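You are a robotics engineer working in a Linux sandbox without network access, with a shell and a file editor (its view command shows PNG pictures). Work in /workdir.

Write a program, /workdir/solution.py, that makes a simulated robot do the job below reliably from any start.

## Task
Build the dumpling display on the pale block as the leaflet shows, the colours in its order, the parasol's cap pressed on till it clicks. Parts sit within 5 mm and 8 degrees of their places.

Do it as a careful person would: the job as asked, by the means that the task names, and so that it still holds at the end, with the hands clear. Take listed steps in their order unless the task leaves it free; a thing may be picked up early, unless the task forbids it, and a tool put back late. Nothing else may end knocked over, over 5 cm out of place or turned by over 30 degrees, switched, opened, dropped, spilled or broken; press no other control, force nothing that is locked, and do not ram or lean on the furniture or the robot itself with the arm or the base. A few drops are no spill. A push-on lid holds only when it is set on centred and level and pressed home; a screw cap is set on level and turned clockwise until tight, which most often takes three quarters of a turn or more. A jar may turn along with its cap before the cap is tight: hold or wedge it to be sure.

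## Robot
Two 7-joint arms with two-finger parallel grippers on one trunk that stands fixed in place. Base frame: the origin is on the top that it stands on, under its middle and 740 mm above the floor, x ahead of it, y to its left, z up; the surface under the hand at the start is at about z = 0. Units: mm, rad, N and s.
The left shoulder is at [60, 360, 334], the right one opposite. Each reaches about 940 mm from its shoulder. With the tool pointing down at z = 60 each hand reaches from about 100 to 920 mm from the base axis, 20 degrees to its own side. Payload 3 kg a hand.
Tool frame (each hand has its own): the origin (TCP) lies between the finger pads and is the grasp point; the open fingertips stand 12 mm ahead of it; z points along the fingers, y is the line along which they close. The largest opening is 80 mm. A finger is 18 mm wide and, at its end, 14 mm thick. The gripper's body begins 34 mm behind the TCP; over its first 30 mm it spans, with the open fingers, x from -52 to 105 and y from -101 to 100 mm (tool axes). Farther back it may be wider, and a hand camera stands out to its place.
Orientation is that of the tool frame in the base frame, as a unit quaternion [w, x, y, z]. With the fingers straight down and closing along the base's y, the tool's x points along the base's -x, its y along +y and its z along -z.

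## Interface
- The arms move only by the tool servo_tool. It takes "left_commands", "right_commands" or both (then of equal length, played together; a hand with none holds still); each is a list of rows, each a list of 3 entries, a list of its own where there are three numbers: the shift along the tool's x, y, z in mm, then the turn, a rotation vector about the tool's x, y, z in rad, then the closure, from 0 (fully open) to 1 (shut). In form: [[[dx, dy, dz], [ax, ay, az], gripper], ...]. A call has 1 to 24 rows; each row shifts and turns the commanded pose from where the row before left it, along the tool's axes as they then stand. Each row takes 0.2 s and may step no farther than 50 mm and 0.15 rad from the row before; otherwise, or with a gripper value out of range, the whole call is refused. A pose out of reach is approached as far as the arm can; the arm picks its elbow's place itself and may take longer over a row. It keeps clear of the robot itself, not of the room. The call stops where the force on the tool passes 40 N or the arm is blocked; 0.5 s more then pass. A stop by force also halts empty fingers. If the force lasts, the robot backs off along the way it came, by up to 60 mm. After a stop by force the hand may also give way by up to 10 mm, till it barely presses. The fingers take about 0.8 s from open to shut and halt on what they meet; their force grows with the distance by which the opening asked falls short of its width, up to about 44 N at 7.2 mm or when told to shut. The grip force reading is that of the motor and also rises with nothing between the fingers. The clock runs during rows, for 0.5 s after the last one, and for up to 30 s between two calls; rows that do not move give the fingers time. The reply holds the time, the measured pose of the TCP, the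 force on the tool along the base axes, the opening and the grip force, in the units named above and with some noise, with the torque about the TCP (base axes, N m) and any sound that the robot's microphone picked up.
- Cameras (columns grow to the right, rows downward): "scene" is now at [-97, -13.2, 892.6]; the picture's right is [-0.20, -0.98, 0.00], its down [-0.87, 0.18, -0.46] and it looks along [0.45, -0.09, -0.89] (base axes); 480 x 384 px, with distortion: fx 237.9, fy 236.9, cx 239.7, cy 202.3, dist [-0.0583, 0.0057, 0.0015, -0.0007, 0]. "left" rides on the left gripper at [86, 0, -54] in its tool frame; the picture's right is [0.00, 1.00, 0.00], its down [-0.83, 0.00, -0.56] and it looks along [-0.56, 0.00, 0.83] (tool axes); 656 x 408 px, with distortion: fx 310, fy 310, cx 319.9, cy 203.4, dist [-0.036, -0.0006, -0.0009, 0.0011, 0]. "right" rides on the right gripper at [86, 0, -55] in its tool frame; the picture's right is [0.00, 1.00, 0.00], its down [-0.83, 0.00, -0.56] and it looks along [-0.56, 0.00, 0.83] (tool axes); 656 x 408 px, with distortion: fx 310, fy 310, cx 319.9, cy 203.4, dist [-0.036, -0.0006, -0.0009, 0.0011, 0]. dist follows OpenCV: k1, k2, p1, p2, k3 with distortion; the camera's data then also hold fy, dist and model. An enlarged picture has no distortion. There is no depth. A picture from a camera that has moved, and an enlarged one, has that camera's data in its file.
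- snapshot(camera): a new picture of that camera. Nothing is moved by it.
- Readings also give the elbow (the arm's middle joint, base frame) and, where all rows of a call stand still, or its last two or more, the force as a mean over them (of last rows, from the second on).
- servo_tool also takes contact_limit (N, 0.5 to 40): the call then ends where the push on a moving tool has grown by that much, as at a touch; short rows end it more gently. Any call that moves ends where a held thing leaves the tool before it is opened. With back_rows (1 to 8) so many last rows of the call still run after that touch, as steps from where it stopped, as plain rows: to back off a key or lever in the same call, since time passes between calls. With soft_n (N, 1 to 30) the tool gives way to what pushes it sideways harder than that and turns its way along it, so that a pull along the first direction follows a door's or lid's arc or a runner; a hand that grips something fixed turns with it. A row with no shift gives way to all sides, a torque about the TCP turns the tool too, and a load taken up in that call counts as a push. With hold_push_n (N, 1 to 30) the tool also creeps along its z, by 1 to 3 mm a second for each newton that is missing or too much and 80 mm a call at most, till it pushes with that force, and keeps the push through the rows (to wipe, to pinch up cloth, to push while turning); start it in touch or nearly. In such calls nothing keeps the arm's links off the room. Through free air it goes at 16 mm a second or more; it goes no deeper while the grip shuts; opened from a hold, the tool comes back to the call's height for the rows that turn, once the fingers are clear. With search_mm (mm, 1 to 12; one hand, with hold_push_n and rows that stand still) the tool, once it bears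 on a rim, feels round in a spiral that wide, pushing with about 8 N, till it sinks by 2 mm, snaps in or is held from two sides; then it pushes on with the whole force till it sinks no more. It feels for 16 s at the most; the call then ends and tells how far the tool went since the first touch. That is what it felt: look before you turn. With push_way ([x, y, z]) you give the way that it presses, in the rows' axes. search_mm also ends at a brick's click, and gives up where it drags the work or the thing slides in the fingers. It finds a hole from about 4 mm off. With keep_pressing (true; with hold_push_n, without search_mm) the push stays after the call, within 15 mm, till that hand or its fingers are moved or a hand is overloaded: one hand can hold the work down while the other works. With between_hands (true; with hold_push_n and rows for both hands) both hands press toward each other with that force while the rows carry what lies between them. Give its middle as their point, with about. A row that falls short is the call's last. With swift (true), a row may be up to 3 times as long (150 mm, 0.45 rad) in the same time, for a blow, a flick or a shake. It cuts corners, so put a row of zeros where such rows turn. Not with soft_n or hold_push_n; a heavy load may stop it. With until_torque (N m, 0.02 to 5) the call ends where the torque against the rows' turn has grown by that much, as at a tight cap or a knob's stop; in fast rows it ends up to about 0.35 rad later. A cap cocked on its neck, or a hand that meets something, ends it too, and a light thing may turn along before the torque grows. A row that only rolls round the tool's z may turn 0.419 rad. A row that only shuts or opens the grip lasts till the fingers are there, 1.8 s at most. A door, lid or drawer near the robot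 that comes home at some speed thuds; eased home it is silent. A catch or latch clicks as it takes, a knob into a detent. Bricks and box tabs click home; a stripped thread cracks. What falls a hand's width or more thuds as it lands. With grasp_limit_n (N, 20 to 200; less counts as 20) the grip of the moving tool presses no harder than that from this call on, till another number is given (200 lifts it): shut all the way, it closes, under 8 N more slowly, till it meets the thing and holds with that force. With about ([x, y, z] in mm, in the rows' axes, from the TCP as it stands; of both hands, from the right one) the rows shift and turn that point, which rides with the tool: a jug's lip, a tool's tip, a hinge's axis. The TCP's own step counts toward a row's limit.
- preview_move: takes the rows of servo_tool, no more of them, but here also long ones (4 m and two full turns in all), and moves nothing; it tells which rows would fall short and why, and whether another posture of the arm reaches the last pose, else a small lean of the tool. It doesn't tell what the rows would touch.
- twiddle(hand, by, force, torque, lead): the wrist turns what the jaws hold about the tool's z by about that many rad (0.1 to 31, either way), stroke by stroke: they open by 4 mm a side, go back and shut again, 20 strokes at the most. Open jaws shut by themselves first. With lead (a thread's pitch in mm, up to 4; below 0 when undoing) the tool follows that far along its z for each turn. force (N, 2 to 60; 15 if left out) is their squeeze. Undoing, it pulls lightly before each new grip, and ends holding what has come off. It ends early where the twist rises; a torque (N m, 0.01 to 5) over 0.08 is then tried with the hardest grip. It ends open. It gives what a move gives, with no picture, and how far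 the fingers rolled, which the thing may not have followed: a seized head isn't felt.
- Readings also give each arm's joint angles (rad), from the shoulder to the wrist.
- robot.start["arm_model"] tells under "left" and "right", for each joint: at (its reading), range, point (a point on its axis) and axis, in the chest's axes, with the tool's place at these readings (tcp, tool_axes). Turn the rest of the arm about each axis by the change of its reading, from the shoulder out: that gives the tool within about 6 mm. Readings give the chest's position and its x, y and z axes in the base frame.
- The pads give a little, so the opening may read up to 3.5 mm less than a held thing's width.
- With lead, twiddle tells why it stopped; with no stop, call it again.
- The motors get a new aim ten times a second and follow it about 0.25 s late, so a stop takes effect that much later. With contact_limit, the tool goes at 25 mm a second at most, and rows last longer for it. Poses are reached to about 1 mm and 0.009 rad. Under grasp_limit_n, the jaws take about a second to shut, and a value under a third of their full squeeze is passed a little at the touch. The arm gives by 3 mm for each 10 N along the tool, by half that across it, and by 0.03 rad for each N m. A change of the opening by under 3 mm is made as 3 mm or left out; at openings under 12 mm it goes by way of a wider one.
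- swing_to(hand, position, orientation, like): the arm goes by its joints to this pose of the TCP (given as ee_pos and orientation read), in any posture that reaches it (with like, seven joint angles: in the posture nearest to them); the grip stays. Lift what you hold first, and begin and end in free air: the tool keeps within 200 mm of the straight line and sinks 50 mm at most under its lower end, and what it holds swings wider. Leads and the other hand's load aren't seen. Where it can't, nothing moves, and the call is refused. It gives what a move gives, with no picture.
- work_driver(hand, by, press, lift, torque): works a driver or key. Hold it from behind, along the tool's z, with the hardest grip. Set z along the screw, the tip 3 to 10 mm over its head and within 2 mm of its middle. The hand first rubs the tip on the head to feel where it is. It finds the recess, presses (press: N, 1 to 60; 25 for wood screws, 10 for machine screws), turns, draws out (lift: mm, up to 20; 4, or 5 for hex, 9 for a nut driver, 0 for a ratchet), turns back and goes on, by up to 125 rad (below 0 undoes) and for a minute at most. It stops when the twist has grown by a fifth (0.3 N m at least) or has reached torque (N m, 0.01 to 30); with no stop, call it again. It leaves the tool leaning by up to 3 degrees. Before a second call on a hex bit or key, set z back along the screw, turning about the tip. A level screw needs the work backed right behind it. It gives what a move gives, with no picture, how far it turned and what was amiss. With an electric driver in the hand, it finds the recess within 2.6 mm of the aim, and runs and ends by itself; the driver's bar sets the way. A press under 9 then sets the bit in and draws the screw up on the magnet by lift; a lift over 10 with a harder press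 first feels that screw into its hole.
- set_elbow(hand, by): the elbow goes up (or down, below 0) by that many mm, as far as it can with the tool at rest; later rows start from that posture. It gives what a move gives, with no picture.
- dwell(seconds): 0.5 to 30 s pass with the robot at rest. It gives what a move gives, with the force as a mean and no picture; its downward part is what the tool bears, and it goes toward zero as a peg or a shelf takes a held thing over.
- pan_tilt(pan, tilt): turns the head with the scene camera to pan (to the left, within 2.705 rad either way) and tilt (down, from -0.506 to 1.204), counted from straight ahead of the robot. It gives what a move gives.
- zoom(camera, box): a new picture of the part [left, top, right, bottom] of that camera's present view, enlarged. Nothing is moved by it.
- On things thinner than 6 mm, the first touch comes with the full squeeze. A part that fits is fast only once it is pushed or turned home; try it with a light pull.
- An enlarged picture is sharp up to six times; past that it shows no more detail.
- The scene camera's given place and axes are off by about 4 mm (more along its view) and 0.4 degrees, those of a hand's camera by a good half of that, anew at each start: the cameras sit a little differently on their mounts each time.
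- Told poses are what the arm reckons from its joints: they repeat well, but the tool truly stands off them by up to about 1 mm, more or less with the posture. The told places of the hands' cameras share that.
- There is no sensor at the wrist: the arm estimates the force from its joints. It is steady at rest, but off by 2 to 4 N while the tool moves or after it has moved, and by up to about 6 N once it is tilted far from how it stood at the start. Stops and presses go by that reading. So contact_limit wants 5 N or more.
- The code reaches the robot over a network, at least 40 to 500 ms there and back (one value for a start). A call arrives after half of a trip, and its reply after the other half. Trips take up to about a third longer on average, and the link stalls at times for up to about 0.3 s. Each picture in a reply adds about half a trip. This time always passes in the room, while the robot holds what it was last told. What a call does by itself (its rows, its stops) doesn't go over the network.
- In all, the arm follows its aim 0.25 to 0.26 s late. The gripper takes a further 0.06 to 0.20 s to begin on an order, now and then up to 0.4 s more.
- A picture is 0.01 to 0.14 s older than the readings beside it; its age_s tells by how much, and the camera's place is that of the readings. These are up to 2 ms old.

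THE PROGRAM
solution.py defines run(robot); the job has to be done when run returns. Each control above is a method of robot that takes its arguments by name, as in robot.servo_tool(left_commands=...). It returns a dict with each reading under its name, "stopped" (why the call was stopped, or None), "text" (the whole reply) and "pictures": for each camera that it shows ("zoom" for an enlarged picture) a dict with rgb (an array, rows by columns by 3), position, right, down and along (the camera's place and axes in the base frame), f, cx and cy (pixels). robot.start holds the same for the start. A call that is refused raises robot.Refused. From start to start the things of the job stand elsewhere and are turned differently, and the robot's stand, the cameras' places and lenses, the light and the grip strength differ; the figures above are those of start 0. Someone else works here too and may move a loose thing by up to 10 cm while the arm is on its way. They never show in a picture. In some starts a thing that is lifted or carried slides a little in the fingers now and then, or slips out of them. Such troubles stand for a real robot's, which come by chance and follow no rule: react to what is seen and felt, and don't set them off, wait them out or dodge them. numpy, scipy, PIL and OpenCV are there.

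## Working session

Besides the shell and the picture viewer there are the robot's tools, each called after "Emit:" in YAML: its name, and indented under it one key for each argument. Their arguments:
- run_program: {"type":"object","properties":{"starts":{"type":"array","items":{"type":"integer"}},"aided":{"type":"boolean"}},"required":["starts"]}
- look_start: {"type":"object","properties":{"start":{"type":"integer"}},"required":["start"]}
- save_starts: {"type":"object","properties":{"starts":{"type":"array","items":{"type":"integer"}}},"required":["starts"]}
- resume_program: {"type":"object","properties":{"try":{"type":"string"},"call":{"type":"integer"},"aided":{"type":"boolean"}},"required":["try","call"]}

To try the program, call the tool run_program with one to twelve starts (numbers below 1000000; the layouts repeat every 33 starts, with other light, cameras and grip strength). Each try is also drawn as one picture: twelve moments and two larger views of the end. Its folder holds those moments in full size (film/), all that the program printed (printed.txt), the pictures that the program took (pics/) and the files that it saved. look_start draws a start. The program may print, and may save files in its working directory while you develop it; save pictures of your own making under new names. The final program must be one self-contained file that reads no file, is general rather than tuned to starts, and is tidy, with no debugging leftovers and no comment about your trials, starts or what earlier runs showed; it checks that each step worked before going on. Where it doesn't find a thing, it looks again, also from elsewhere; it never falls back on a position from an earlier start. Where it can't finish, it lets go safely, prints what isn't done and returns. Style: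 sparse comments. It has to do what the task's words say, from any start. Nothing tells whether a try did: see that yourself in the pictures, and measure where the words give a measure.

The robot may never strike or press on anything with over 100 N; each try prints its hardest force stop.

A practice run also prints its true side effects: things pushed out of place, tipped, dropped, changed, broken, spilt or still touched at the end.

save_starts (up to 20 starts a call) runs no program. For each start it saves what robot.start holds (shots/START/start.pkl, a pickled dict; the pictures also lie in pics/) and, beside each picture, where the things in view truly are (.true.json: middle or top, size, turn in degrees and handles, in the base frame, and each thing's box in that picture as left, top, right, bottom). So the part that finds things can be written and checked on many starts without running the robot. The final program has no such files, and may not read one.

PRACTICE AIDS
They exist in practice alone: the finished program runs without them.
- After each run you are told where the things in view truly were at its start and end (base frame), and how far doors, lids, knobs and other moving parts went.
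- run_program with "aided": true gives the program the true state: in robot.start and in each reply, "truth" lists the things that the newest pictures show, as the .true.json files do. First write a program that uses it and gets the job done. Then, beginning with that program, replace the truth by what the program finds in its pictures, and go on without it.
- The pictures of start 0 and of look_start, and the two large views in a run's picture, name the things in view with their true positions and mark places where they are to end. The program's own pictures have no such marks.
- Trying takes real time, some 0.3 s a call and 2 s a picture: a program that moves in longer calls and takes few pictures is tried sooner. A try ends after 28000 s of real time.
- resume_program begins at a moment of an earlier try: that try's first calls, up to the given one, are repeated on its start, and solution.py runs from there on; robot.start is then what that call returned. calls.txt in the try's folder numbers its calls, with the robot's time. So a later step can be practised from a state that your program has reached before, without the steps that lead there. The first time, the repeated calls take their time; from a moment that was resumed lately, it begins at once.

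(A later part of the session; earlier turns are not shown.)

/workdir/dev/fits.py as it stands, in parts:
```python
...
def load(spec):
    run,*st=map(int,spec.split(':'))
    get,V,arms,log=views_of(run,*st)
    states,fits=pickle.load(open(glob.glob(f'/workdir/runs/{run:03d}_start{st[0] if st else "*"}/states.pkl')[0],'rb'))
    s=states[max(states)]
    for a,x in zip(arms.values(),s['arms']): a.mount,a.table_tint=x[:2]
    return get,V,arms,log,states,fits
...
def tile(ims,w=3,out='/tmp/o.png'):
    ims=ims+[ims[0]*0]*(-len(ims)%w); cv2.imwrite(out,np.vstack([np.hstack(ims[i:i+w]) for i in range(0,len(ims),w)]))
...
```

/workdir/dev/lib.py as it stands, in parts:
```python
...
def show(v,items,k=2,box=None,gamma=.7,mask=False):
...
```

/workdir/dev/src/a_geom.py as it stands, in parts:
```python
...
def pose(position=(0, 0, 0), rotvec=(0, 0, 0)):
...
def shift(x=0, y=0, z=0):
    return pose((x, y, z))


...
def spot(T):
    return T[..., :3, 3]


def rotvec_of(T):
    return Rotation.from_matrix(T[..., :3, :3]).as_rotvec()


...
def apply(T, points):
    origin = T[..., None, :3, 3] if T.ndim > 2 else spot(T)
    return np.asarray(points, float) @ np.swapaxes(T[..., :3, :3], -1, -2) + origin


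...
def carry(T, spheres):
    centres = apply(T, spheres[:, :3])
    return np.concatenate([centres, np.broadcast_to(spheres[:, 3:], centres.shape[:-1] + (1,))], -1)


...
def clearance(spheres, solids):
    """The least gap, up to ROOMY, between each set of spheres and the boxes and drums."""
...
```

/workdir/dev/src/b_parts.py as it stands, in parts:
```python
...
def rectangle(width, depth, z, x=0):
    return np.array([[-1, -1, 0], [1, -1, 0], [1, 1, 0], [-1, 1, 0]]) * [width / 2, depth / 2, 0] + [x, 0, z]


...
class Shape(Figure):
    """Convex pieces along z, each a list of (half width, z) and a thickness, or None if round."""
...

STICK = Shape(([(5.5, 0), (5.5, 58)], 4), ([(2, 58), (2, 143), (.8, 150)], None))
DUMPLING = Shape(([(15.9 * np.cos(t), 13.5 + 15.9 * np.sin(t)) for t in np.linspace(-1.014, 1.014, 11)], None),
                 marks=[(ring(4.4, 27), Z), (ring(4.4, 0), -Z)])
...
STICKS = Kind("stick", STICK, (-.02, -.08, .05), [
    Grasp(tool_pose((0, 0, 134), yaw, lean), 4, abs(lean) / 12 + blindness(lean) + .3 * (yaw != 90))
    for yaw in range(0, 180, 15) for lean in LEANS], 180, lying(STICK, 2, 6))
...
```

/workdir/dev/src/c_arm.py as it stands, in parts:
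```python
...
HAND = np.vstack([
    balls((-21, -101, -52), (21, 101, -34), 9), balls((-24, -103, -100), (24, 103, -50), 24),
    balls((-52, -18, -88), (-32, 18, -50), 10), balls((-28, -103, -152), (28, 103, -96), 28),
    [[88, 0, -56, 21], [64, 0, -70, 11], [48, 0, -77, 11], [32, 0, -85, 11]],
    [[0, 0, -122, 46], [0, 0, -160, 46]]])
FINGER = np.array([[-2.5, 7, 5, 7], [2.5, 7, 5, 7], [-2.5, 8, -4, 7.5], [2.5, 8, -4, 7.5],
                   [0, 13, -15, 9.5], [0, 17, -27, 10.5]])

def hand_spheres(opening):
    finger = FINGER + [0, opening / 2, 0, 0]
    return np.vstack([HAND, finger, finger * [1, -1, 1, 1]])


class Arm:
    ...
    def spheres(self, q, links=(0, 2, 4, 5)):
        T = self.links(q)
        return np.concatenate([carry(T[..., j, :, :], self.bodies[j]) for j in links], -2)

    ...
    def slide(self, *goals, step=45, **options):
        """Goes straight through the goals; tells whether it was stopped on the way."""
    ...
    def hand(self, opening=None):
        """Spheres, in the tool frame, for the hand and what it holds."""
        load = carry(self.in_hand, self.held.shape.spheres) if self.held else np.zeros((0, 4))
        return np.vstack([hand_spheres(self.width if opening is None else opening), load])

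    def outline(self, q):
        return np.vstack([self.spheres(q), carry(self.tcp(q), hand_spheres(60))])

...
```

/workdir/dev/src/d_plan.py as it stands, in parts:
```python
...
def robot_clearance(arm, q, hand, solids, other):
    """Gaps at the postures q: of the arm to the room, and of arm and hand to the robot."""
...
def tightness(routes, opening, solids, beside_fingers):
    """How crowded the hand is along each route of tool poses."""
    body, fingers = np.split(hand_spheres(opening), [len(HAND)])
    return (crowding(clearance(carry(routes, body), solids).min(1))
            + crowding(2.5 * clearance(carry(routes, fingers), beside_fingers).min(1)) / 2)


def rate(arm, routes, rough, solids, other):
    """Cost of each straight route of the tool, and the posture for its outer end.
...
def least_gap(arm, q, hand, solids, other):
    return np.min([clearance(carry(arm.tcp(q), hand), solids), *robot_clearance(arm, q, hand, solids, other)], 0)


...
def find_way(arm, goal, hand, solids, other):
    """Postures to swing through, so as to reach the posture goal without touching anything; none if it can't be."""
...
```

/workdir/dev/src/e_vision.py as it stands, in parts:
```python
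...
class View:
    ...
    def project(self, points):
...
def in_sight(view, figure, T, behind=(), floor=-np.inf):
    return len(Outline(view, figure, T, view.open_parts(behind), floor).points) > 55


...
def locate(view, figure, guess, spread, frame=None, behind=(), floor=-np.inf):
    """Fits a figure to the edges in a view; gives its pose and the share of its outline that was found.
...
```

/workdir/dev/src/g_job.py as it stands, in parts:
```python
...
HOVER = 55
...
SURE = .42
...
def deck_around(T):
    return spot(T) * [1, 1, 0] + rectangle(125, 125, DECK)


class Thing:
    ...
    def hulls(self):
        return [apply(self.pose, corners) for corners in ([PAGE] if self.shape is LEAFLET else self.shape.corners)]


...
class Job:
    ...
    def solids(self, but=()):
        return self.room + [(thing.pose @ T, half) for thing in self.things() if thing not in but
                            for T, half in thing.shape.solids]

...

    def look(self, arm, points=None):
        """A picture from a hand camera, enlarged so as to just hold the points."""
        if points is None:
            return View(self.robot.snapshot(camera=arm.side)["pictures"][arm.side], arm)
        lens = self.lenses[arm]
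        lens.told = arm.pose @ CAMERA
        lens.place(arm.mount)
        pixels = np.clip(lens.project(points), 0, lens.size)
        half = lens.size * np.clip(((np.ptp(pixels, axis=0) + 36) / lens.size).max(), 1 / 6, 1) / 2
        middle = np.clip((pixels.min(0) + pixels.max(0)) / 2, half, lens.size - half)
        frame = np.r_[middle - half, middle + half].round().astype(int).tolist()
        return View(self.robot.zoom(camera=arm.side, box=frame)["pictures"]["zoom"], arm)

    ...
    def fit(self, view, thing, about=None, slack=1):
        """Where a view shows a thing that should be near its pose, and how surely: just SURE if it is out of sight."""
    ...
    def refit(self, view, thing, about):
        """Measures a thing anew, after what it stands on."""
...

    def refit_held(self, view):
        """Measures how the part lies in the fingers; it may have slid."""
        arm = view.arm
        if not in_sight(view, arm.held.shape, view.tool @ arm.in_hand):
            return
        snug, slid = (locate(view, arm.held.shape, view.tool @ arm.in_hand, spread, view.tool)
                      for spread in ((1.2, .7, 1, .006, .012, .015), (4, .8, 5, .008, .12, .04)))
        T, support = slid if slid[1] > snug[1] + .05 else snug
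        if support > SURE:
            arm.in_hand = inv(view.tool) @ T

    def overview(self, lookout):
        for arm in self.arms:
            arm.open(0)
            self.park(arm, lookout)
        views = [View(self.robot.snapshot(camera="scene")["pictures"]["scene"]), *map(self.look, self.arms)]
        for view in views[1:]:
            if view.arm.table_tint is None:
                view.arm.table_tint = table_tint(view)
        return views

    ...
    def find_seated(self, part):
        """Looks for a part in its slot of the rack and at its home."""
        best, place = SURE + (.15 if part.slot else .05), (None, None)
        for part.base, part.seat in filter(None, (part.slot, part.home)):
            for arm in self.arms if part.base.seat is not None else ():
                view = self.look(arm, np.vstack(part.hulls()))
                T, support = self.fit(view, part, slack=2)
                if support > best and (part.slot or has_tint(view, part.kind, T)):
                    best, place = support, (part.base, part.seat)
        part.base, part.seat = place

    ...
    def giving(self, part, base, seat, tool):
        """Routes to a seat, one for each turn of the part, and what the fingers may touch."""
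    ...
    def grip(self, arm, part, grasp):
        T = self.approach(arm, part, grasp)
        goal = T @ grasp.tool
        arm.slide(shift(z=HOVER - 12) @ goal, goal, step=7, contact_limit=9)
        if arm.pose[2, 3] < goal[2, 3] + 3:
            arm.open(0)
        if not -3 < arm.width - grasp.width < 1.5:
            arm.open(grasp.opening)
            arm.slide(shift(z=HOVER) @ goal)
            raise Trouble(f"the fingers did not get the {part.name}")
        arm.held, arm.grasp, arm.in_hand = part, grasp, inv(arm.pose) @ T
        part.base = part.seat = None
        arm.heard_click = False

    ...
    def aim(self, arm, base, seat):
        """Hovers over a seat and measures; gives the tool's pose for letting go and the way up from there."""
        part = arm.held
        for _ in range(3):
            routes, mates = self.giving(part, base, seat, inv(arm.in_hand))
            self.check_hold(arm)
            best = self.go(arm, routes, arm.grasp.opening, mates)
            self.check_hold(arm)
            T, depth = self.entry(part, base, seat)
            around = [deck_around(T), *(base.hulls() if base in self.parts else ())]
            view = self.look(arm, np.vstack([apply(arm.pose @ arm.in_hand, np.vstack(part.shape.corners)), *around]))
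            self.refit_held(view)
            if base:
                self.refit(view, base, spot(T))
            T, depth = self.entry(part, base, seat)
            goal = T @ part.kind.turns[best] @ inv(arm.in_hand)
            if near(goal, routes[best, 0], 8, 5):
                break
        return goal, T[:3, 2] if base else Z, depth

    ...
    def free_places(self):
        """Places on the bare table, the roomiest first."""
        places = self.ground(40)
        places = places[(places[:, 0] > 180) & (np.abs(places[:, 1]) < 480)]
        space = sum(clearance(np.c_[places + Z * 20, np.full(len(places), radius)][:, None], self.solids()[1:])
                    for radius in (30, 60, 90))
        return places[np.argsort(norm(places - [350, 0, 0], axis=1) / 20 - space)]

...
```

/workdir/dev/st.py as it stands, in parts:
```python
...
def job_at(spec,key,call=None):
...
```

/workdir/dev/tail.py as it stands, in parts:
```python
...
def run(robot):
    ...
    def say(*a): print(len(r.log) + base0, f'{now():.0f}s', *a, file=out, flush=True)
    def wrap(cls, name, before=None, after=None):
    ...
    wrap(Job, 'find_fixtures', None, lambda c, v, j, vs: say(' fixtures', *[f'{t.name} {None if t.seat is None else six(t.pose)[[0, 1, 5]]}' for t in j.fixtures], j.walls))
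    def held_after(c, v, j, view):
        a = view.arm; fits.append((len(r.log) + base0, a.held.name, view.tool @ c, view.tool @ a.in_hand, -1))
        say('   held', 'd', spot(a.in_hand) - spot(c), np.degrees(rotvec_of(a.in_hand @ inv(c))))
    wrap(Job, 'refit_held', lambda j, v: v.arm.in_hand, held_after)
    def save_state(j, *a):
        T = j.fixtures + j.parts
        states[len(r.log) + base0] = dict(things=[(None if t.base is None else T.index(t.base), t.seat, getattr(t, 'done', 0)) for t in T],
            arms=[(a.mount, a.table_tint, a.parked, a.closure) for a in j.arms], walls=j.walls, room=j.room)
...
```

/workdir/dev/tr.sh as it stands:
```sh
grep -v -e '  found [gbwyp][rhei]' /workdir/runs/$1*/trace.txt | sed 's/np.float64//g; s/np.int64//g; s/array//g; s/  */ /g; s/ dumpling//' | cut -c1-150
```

View /workdir/runs/021_start6/film.png

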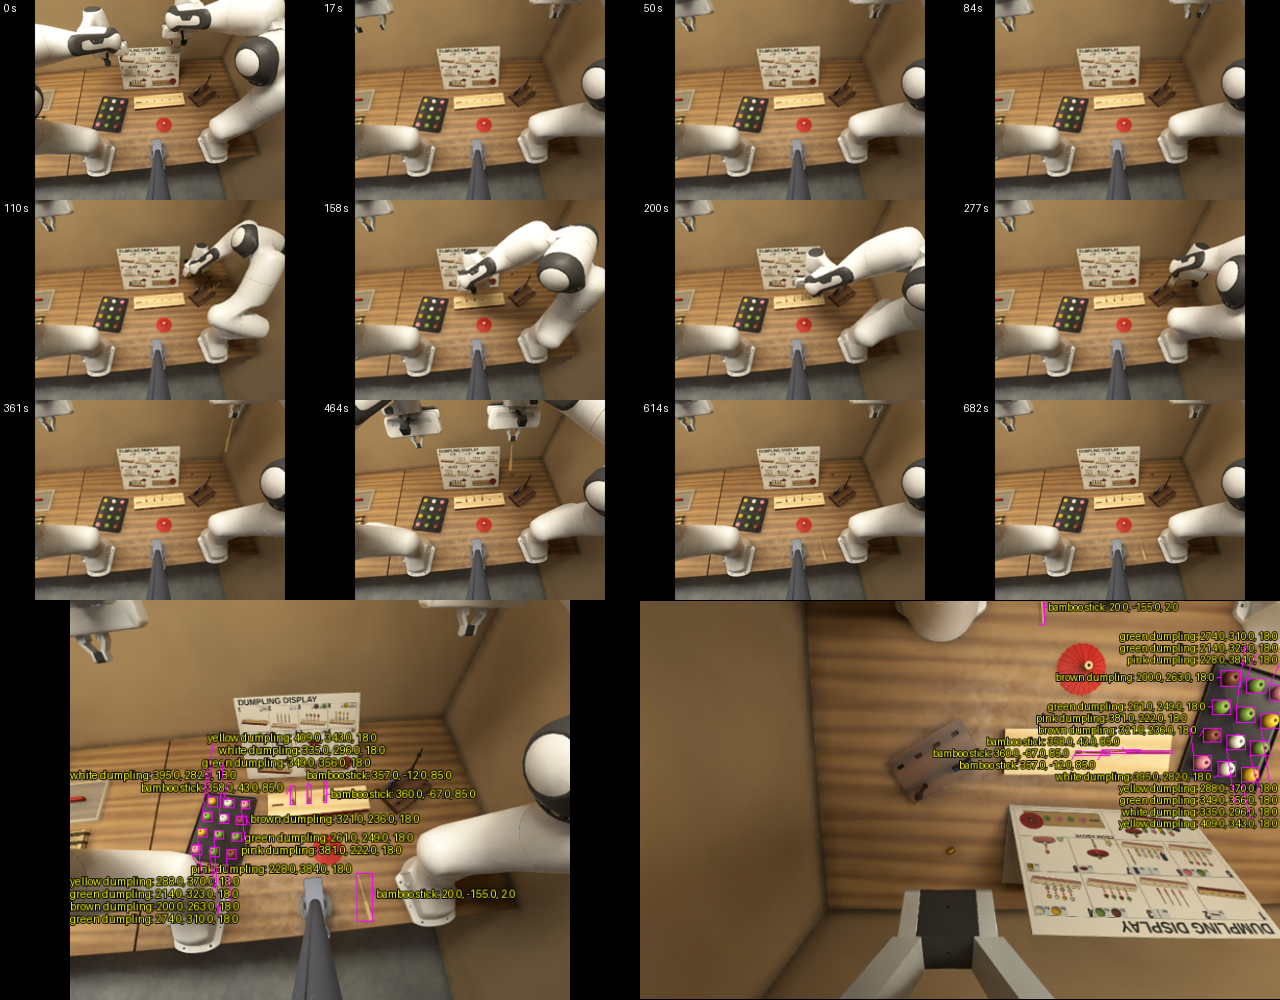

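```bash
cd /workdir; python3 - 21 104 119 121 129 172 126 < dev/fits.py 2>&1 | tail -3;  python3 - 21 104 119 129 172 < dev/fits.py; dev/tr.sh 021 | tail -n +191; python3 - <<'E'
import sys; sys.path.insert(0,'/workdir')
from dev.st import *
get,V,arms,log,states,fits=load('21')
for i in list(range(113,127))+list(range(288,300)):
    n,k,r,t=log[i]
    print(i+1,n,(r if isinstance(r,str) else [r.get(x) for x in ('t','right_ee_pos','right_gripper_width','right_grip_force','right_contact_force','stopped','heard')]))
E
```

```text
    p,cam,st,c=V[i]; a=arms.get(cam)
               ~^^^
KeyError: 126
313 502s fit stick 0.21 d [ 1.1 2.7 -0. ] [-1.7 -0.2 -0. ]
314 502s fit stick 0.32 d [ 0.5 -4.8 -0. ] [-1.3 0.7 -0.3]
321 502s found stick None
334 502s found canopy (([186.3, -59.9, 0. ]), ([0., 0., 1.]))
340 502s found cap None
345 585s fixtures block [359.5 -45.3 -90.2] leaflet [587.4 -4.3 -3. ] tray [ 305.2 301.2 -103. ] rack [ 379.5 -372.8 -59.4] ((749.5994562259366), (652
346 585s fit stick 0.42 d [0. 0. 0.] [ 0. -0. -0.]
347 585s fit stick 0.21 d [3.4 2.8 0.1] [-0. 0.3 -0.1]
348 585s fit stick 0.35 d [ 6. 3.3 -0. ] [-1.9 0.3 -0.1]
349 585s fit stick 0.68 d [ 0.8 -7.4 -0. ] [ 1.3 -2.6 -0.1]
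354 585s found cap None
358 609s fit block 0.98 d [ 0.6 -1.7 -0.1] [ 0. 0. -0.]
358 609s fit stick 0.30 d [ 1.6 0. -0. ] [0.4 1.3 0. ]
358 609s SURVEY 1
363 614s fixtures block [360.2 -47. -90.2] leaflet [597.4 -2.6 -2.9] tray [ 305. 300.9 -103.1] rack [ 380.6 -372.1 -59.6] ((749.5994562259366), (652))
364 614s fit stick 0.42 d [0. 0. 0.] [-0. 0. 0.]
365 614s fit stick 0.43 d [0.7 6.4 0.1] [-0.7 -0.7 -0.1]
366 614s fit stick 0.19 d [ 2.6 3.3 -0. ] [-2.1 -1.4 -0. ]
367 614s fit stick 0.41 d [ 0.5 -8. -0. ] [ 2. -0.4 0.3]
372 614s found stick (([505., 208., 2.]), ([-0.1, -1. , 0. ]))
385 614s found canopy (([186.3, -60. , 0. ]), ([0., 0., 1.]))
386 614s found cap (([ 585.3, -334. , 8. ]), ([ 0.5, -0.9, 0. ]))
386 614s !! install the stick could not be found
114 servo_tool [190.4, [386.3, -450.5, 143.8], 23.9, 0.1, [0.5, 0.7, -0.5], None, None]
115 servo_tool [191.7, [386.2, -450.5, 143.9], 3.4, 24.3, [0.6, 0.8, -0.3], None, None]
116 servo_tool [193.1, [386.2, -450.7, 198.8], 2.8, 23.8, [0.9, 0.9, -2.2], None, None]
117 swing_to [195.2, [324.8, -306.6, 320.1], 3.1, 24.2, [0.6, 0.1, -1.1], None, None]
118 swing_to [197.2, [359.7, -122.3, 191.7], 3.1, 24.1, [0.6, -1.9, -0.4], None, None]
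119 zoom [None, None, None, None, None, None, None]
120 swing_to [198.8, [362.3, -121.9, 202.0], 3.1, 23.5, [1.1, -1.1, -2.8], None, None]
121 zoom [None, None, None, None, None, None, None]
122 servo_tool [200.5, [362.7, -122.7, 182.0], 3.1, 23.9, [-1.6, -1.8, -1.2], None, None]
123 servo_tool [201.5, [361.7, -121.5, 182.3], 3.1, 24.5, [0.1, 0.8, 0.2], None, None]
124 servo_tool [202.6, [362.4, -121.5, 182.9], 3.1, 24.0, [-0.5, -0.3, -1.0], None, None]
125 servo_tool [203.6, [361.5, -122.2, 182.6], 3.1, 23.4, [-0.6, 0.8, -0.5], None, None]
126 servo_tool [205.1, [362.1, -121.5, 177.5], 3.1, 23.9, [0.6, 0.8, 0.0], "stopped in row 4 (right hand): the force on the tool changed by as much as was asked; the commanded pose now lies on the row's line, as far along as the tool got", None]
127 servo_tool [205.9, [361.7, -123.0, 201.7], 3.1, 23.7, [0.7, 0.0, -1.8], None, None]
289 zoom [None, None, None, None, None, None, None]
290 swing_to [471.8, [380.2, -189.8, 520.6], 3.1, 23.6, [-1.6, 0.7, -0.5], None, None]
291 servo_tool [472.9, [380.2, -189.9, 520.5], 23.9, 0.1, [-1.8, 0.5, -1.0], None, 'thud, thud']
292 swing_to [481.1, [258.3, 101.0, 153.3], 23.9, 0.1, [-0.6, 0.1, -1.6], None, None]
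293 zoom [None, None, None, None, None, None, None]
294 servo_tool [482.6, [258.3, 100.9, 132.5], 23.9, 0.1, [-0.6, -0.6, 0.5], None, None]
295 servo_tool [483.6, [257.9, 101.6, 132.5], 23.9, 0.2, [-2.2, 0.1, -0.3], None, None]
296 servo_tool [484.7, [258.2, 101.3, 132.5], 23.9, 0.1, [-0.2, -0.3, -0.2], None, None]
297 servo_tool [485.7, [257.1, 100.8, 132.7], 23.9, 0.0, [-0.6, 0.0, -0.5], None, None]
298 servo_tool [487.0, [258.8, 101.7, 123.7], 23.9, 0.1, [-1.2, -2.3, -0.5], None, None]
299 servo_tool [489.2, [258.8, 101.6, 123.6], 23.9, 0.0, [-1.4, -2.1, -0.6], None, None]
300 servo_tool [490.3, [258.7, 101.2, 178.7], 23.9, 0.1, [-0.8, -0.6, -2.0], None, None]
```

View /tmp/o.png

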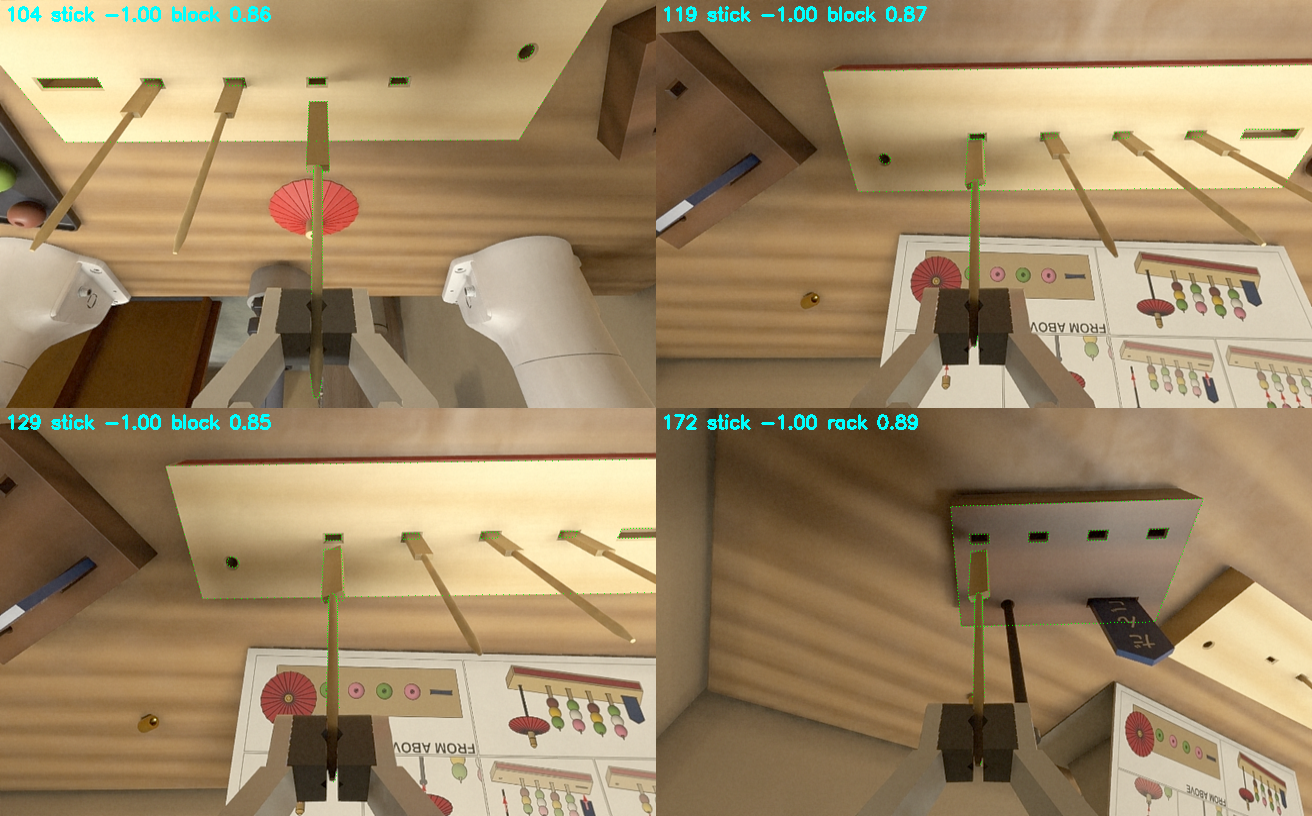

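```bash
cd /workdir; python3 - <<'E'
import sys; sys.path.insert(0,'/workdir')
from dev.st import *
get,V,arms,log,states,fits=load('21')
ims=[]
for c in (104,119,121,129,164,172):
    v=get(c); T=[f for f in fits if f[0]==c and f[4]==-1][0][3]
    u=v.project(apply(T,Z*30)); 
    for items in ([(STICK,T)],):
        ims.append(show(v,items,k=5,box=[u[0]-30,u[1]-50,u[0]+30,u[1]+60])[:545,:295])
tile(ims,6); print(v.size)
E
```

```text
[656 412]
```

View /tmp/o.png

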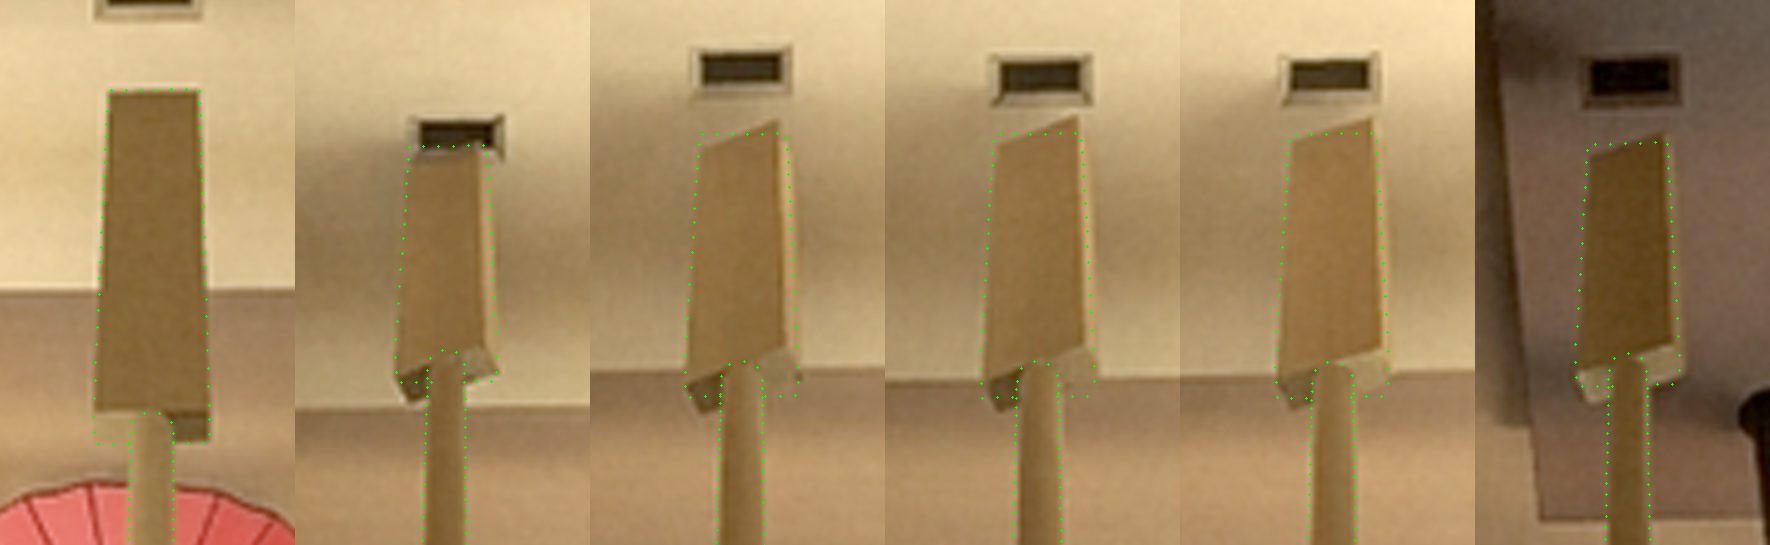

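```bash
cd /workdir; python3 - <<'E'
import sys; sys.path.insert(0,'/workdir')
from dev.st import *
get,V,arms,log,states,fits=load('21')
for i,(n,k,r,t) in enumerate(log):
    if isinstance(r,dict) and r.get('stopped') and 'as much as was asked' not in r['stopped']: print(i+1,n,r['stopped'],r['text'][:600])
    if isinstance(r,str): print(i+1,n,r)
    if isinstance(r,dict) and r.get('stopped'): print(i+1,r['stopped'][:90],k.get('contact_limit'))
for c in (73,89,104,119,121,129,135,143,150,157,164,172,177):
    v=get(c); f=[f for f in fits if f[0]==c and f[4]==-1][0]; T=f[2]; ih=inv(v.tool)@T
    frame=v.tool@pose(rotvec=Y*np.arctan2(*ih[[0,2],2])); out=[]
    for sp in ((1.2,.7,1,.006,.012,.015),(4,.8,6,.008,.12,.35)):
        t0=time.time(); R,s=locate(v,STICK,T,sp,frame); L=inv(v.tool)@R; out.append(f'{s:.2f} foot {spot(L).round(1)} roll {np.degrees(rotvec_of(inv(T)@R))[2]:.1f} ax {(L[:3,2]*57.3).round(1)} {time.time()-t0:.1f}s')
    print(c,*out,sep=' | ')
E
```

```text
50 servo_tool stopped in row 9 (right hand): the force on the tool passed its limit at 40 N (the readings are from after the stop); the commanded pose is now the measured one t: 94.1
left_ee_pos: [399.9, 339.6, 599.5]
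left_orientation: [-0.21, 0.001, 0.978, -0.001]
left_contact_force: [1.0, -1.2, -0.3]
left_wrist_torque: [0.19, -0.05, -0.05]
left_gripper_width: 0.0
left_grip_force: 18.7
left_joint angles: [0.11, -0.291, -0.051, 1.642, 0.016, 2.213, 0.07]
left_elbow: [48.1, 366.0, 659.9]
right_ee_pos: [353.2, -519.3, 14.6]
right_orientation: [0.109, -0.554, 0.823, 0.071]
right_contact_force: [0.5, 0.8, -1.9]
right_wrist_torque: [0.05, 0.2, -0.21]
right_gripper_width: 31.9
right_grip_force: 0.1
right_joint angles: [-0.534, 0.316, 0.101, 2.726, 1.131, 0.253, -2.742]
r
50 stopped in row 9 (right hand): the force on the tool passed its limit at 40 N (the reading 9
60 stopped in row 4 (right hand): the force on the tool changed by as much as was asked; the  8
78 stopped in row 11 (right hand): the force on the tool changed by as much as was asked; the 8
107 stopped in row 11 (right hand): the force on the tool changed by as much as was asked; the 8
126 stopped in row 4 (right hand): the force on the tool changed by as much as was asked; the  8
132 stopped in row 5 (right hand): the force on the tool changed by as much as was asked; the  8
140 stopped in row 5 (right hand): the force on the tool changed by as much as was asked; the  8
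147 stopped in row 4 (right hand): the force on the tool changed by as much as was asked; the  8
154 stopped in row 5 (right hand): the force on the tool changed by as much as was asked; the  8
161 stopped in row 5 (right hand): the force on the tool changed by as much as was asked; the  8
168 stopped in row 5 (right hand): the force on the tool changed by as much as was asked; the  8
174 stopped in row 5 (right hand): the force on the tool changed by as much as was asked; the  8
182 stopped in row 4 (right hand): the force on the tool changed by as much as was asked; the  8
189 stopped in row 5 (right hand): the force on the tool changed by as much as was asked; the  8
194 stopped in row 5 (right hand): the force on the tool changed by as much as was asked; the  8
202 stopped in row 5 (right hand): the force on the tool changed by as much as was asked; the  8
208 stopped in row 5 (right hand): the force on the tool changed by as much as was asked; the  8
216 stopped in row 5 (right hand): the force on the tool changed by as much as was asked; the  8
73 | 0.80 foot [ 67.6   1.3 116.1] roll 0.1 ax [-28.6  -0.1 -49.6] 0.1s | 0.79 foot [ 67.7   1.3 115.6] roll 0.6 ax [-28.5  -0.  -49.7] 0.1s
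89 | 0.84 foot [ 34.6   0.7 129.4] roll 0.1 ax [-15.    0.  -55.3] 0.1s | 0.85 foot [ 34.6   0.8 129.4] roll 1.8 ax [-15.   -0.  -55.3] 0.1s
104 | 0.80 foot [ 34.5   1.1 129.5] roll 0.0 ax [-14.7  -0.  -55.4] 0.1s | 0.81 foot [ 34.5   1.1 129.6] roll -0.0 ax [-14.7  -0.  -55.4] 0.1s
119 | 0.63 foot [  6.5  -0.6 135.3] roll 0.0 ax [ -1.8  -0.  -57.3] 0.1s | 0.76 foot [  2.9  -0.5 144.5] roll 15.5 ax [ -1.   -0.1 -57.3] 0.1s
121 | 0.64 foot [  2.4  -0.6 144.1] roll 0.0 ax [  0.2   0.2 -57.3] 0.1s | 0.83 foot [  1.2  -0.5 145.7] roll 19.8 ax [ -0.4   0.1 -57.3] 0.1s
129 | 0.70 foot [  1.4  -1.5 144.6] roll 0.1 ax [  0.6   0.5 -57.3] 0.1s | 0.76 foot [  3.   -0.9 143.1] roll 18.8 ax [ -0.3   0.2 -57.3] 0.1s
135 | 0.69 foot [  2.   -1.2 144.4] roll 0.1 ax [  0.4   0.5 -57.3] 0.1s | 0.78 foot [  2.2  -0.6 145.2] roll 16.0 ax [ -0.2   0.2 -57.3] 0.1s
143 | 0.71 foot [  2.1  -1.3 143.6] roll 0.1 ax [  0.3   0.5 -57.3] 0.1s | 0.79 foot [  2.2  -0.7 144.4] roll 18.4 ax [ -0.4   0.2 -57.3] 0.1s
150 | 0.69 foot [  3.7  -1.1 143.6] roll 0.1 ax [ -0.2   0.3 -57.3] 0.1s | 0.77 foot [  2.9  -0.8 144.6] roll 16.4 ax [ -0.6   0.1 -57.3] 0.1s
157 | 0.70 foot [  3.7  -1.3 143.6] roll 0.1 ax [ -0.2   0.4 -57.3] 0.1s | 0.75 foot [  3.7  -1.  144.4] roll 14.6 ax [ -0.9   0.2 -57.3] 0.1s
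164 | 0.77 foot [  2.9  -0.7 143.9] roll 0.1 ax [  0.    0.2 -57.3] 0.1s | 0.77 foot [  3.5  -0.4 145.2] roll 14.5 ax [ -1.1   0.  -57.3] 0.1s
172 | 0.78 foot [  2.9  -1.5 144.2] roll 0.1 ax [  0.1   0.4 -57.3] 0.1s | 0.77 foot [  2.6  -1.3 144.2] roll 6.7 ax [  0.2   0.4 -57.3] 0.1s
177 | 0.71 foot [  3.   -0.9 143.8] roll 0.1 ax [  0.    0.3 -57.3] 0.1s | 0.73 foot [  2.8  -0.8 143.5] roll 4.0 ax [  0.3   0.2 -57.3] 0.1s
```

```bash
cd /workdir; python3 - <<'E'
import sys; sys.path.insert(0,'/workdir')
from dev.st import *
get,V,arms,log,states,fits=load('21')
for i in range(45,54):
    n,k,r,t=log[i]
    print(i+1,n,[r.get(x) for x in ('t','right_ee_pos','right_joint angles','right_elbow','right_contact_force','right_wrist_torque')], list(r['pictures']))
print(log[49][2]['text'][:260]); print(np.array([r[0] for r in log[49][1]['right_commands']]))
j=job_at('21',45,50); a=j.arms[1]; print(a.low,a.high)
S=a.spheres(a.q[None],(2,4,5)); H=carry(a.pose,hand_spheres(32))[None]
for s in j.solids():
    g=clearance(S,[s])[0],clearance(H,[s])[0]
    if min(g)<30: print(np.round(g,1),spot(s[0]),s[1])
print(robot_clearance(a,a.q[None],HAND,j.solids(),j.arms[0].parked))
cv2.imwrite('/tmp/o.png',np.hstack([cv2.resize(get(49).rgb[:,:,::-1],(656,408)),cv2.resize(cv2.imread('runs/021_start6/film/03_84s.png'),(510,408))]))
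E
```

```text
46 servo_tool [84.4, [400.1, -339.9, 600.1], [0.124, -0.293, -0.061, 1.642, 0.01, 2.21, 0.073], [48.1, -366.9, 660.0], [-1.5, -0.9, -0.8], [0.03, 0.03, -0.13]] []
47 swing_to [86.8, [329.6, -350.9, 580.3], [-0.026, -0.583, -0.075, 1.955, 0.195, 2.114, -0.499], [-45.1, -362.9, 642.9], [-0.7, 0.7, -0.4], [-0.03, 0.19, -0.03]] []
48 swing_to [90.2, [352.5, -519.4, 70.4], [-0.379, 0.08, -0.099, 2.827, 0.819, 0.375, -2.457], [157.1, -407.1, 641.9], [2.6, -0.1, -0.1], [0.08, 0.38, -0.01]] []
49 zoom [None, None, None, None, None, None] ['zoom']
50 servo_tool [94.1, [353.2, -519.3, 14.6], [-0.534, 0.316, 0.101, 2.726, 1.131, 0.253, -2.742], [216.0, -441.8, 609.1], [0.5, 0.8, -1.9], [0.05, 0.2, -0.21]] []
51 servo_tool [95.1, [353.1, -519.3, 14.5], [-0.534, 0.316, 0.101, 2.728, 1.131, 0.253, -2.742], [216.0, -441.8, 609.1], [0.5, 0.7, -1.6], [0.06, 0.2, -0.2]] []
52 servo_tool [96.6, [352.7, -519.2, 69.3], [-0.475, 0.084, 0.0, 2.831, 0.826, 0.356, -2.457], [157.0, -410.0, 641.8], [0.5, -0.2, -1.3], [0.15, 0.24, -0.13]] []
53 swing_to [99.3, [499.5, -455.5, 320.1], [-0.457, -0.227, 0.188, 2.334, 0.183, 1.14, -2.82], [74.1, -350.1, 660.0], [0.0, 0.8, 0.1], [0.0, 0.19, -0.15]] []
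54 swing_to [101.5, [590.1, -340.0, 40.2], [-0.45, 0.555, 0.431, 2.238, -0.527, 0.447, -3.259], [282.0, -428.9, 563.0], [-0.3, -1.1, -0.4], [0.07, 0.08, -0.07]] []
t: 94.1
left_ee_pos: [399.9, 339.6, 599.5]
left_orientation: [-0.21, 0.001, 0.978, -0.001]
left_contact_force: [1.0, -1.2, -0.3]
left_wrist_torque: [0.19, -0.05, -0.05]
left_gripper_width: 0.0
left_grip_force: 18.7
left_joint angles: [0.11, -0.291, -0.051, 1.6
[[ 1.61 -0.29  6.17]
 [ 1.6  -0.28  6.17]
 [ 1.59 -0.    5.93]
 [ 1.59 -0.    5.93]
 [ 1.59  0.    5.93]
 [ 1.59  0.    5.93]
 [ 1.59  0.    5.93]
 [ 1.59  0.    5.93]
 [ 1.59 -0.    5.93]]
[-2.86 -1.73 -2.86  0.1  -2.86  0.   -3.65] [2.86 1.73 2.86 3.04 2.86 3.12 2.08]
[30.  2.] [  0.   0. -50.] [2000. 2000.   50.]
[19.7 11.6] [   0. -844. 1000.] [2000.  200. 1000.]
[30.   5.5] [ 353.36 -517.59    8.01] [ 8. 10.]
(array([19.71]), array([104.11]))
```

```bash
cd /workdir; python3 - <<'E'
from dev.ed import *
sub(G,"    def refit_held(self","    def overview",
'''    def refit_held(self, arm):
        """Measures how the part lies in the fingers; it may have slid, swung or rolled."""
        shape, guess = arm.held.shape, arm.pose @ arm.in_hand
        view = self.look(arm, apply(guess, np.vstack(shape.corners)), margin=12)
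        if not in_sight(view, shape, guess):
            return
        frame = arm.pose @ pose(rotvec=Y * np.arctan2(*arm.in_hand[[0, 2], 2]))
        wide = 5, .8, 7, .15 if shape is DUMPLING else .008, .14, .4 if shape is STICK else .02
        snug, slid = (locate(view, shape, guess, spread, frame) for spread in ((1.2, .7, 1, .006, .012, .015), wide))
        T, support = slid if slid[1] > snug[1] + .03 else snug
        if support > SURE:
            arm.in_hand = inv(arm.pose) @ T

''')
rep(G,'''    def look(self, arm, points=None):''','''    def look(self, arm, points=None, margin=0):''')
rep(G,"(np.ptp(pixels, axis=0) + 36)","(np.ptp(pixels, axis=0) + 36 + 2 * margin)")
rep(G,'''            around = [deck_around(T), *(base.hulls() if base in self.parts else ())]
            view = self.look(arm, np.vstack([apply(arm.pose @ arm.in_hand, np.vstack(part.shape.corners)), *around]))
            self.refit_held(view)
            if base:
                self.refit(view, base, spot(T))
''','''            self.refit_held(arm)
            if base:
                view = self.look(arm, np.vstack([deck_around(T), *(base.hulls() if base in self.parts else ())]))
                self.refit(view, base, spot(T))
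''')
rep(B,"STICK = Shape(([(5.5, 0), (5.5, 58)], 4), ([(2, 58), (2, 143), (.8, 150)], None))","STICK = Shape(([(5.5, 0), (5.5, 58)], 4), ([(2, 58), (2, 143), (.8, 150)], None), marks=[(rectangle(11, 4, 58), Z)])")
rep(C,"[0, 13, -15, 9.5], [0, 17, -27, 10.5]])","[0, 13, -15, 9.5], [0, 17, -27, 10.5], [-7, 7, 10, 2.8], [7, 7, 10, 2.8]])")
rep(G,"arm.slide(shift(z=HOVER - 12) @ goal, goal, step=7, contact_limit=9)","arm.slide(*[shift(z=height) @ goal for height in (HOVER - 12, 4, 2, 0)], step=7, contact_limit=9)")
rep(G,"fit(view, part, slack=2)","fit(view, part, slack=1 if part.slot else 2)")
T='/workdir/dev/tail.py'
sub(T,"    def held_after","    def save_state",'''    def held_after(c, v, j, a):
        fits.append((len(r.log) + base0, a.held.name, a.pose @ c, a.pose @ a.in_hand, -1))
        say('   held', 'd', spot(a.in_hand) - spot(c), np.degrees(rotvec_of(a.in_hand @ inv(c))))
    wrap(Job, 'refit_held', lambda j, a: a.in_hand, held_after)
''')
E
python3 - <<'E'
import sys; sys.path.insert(0,'/workdir')
from dev.st import *
get,V,arms,log,states,fits=load('21')
for c in (73,89,104,119,121,129,135,143,150,157,164,172,177):
    v=get(c); f=[f for f in fits if f[0]==c and f[4]==-1][0]; T=f[2]; ih=inv(v.tool)@T
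    frame=v.tool@pose(rotvec=Y*np.arctan2(*ih[[0,2],2])); out=[]
    for sp in ((1.2,.7,1,.006,.012,.015),(5,.8,7,.008,.14,.4)):
        R,s=locate(v,STICK,T,sp,frame); L=inv(v.tool)@R; out.append(f'{s:.2f} foot {spot(L).round(1)} roll {np.degrees(rotvec_of(inv(T)@R))[2]:.1f}')
    print(c,*out,sep=' | ')
j=job_at('21',110,217); arm=j.arms[1]; p=j.parts[3]; p.base=p.seat=None
arm.held,arm.grasp=p,STICKS.grasps[6*13]; arm.in_hand=inv(get(211).tool)@[f for f in fits if f[0]==211][0][3]
held=arm.pose@arm.in_hand; held[:3,3]=0
solids,other=j.solids(),j.other(arm); O=other.outline(other.q)
print('start gap',least_gap(arm,arm.q[None],arm.hand(),solids,O))
for place in j.free_places()[:12]:
    routes,mates=j.giving(p,None,pose(place)@held,inv(arm.in_hand)); rough=tightness(routes,24,solids,j.solids(mates)); cost,P=rate(arm,routes,rough,solids,O)
    print(place,rough,cost,[len(find_way(arm,P[b],arm.hand(),solids,O)) for b in range(2) if np.isfinite(cost[b])])
E
```

```text
73 | 0.81 foot [ 67.6   1.3 116.8] roll 0.2 | 0.80 foot [ 67.7   1.3 115.8] roll 4.1
89 | 0.82 foot [ 34.7   0.7 129.4] roll 0.1 | 0.83 foot [ 34.7   0.8 129.4] roll 4.0
104 | 0.82 foot [ 34.6   1.1 129.6] roll 0.0 | 0.82 foot [ 34.5   1.1 129.5] roll 0.3
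119 | 0.62 foot [  6.6  -0.6 135.5] roll 0.1 | 0.81 foot [  2.6  -0.6 145.1] roll 20.1
121 | 0.63 foot [  6.4  -0.4 143.8] roll -0.1 | 0.81 foot [  1.2  -0.5 145.7] roll 21.5
129 | 0.63 foot [  5.2  -0.9 144.3] roll -0.0 | 0.77 foot [  1.7  -0.9 145.8] roll 21.0
135 | 0.59 foot [  2.7  -1.1 144.3] roll 0.1 | 0.79 foot [  2.   -0.6 145.6] roll 19.3
143 | 0.63 foot [  2.7  -1.2 143.5] roll 0.1 | 0.78 foot [  2.1  -0.7 144.6] roll 18.8
150 | 0.66 foot [  3.9  -1.1 143.6] roll 0.1 | 0.80 foot [  2.7  -0.7 145.1] roll 18.3
157 | 0.63 foot [  3.5  -1.3 143.5] roll 0.1 | 0.76 foot [  3.6  -1.  144.8] roll 17.2
164 | 0.69 foot [  4.1  -0.7 143.8] roll 0.1 | 0.76 foot [  3.7  -0.4 145.1] roll 16.4
172 | 0.71 foot [  3.4  -1.4 143.8] roll 0.1 | 0.79 foot [  2.7  -1.1 145. ] roll 18.0
177 | 0.68 foot [  2.7  -0.9 144.7] roll 0.1 | 0.75 foot [  2.8  -0.5 144.9] roll 16.6
start gap [24.3]
[590 340   0] [0. 0.] [inf inf] []
[190 100   0] [0.01 0.  ] [inf inf] []
[590 380   0] [0. 0.] [inf inf] []
[590 420   0] [0. 0.] [inf inf] []
[ 190 -220    0] [0. 0.] [inf inf] []
[550 460   0] [0. 0.] [inf inf] []
[590 460   0] [0. 0.] [inf inf] []
[ 230 -460    0] [0. 0.] [inf inf] []
[630 300   0] [inf inf] [inf inf] []
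[630 340   0] [0.   0.02] [inf inf] []
[630 380   0] [0.   0.02] [inf inf] []
[630 420   0] [0.   0.02] [inf inf] []
```

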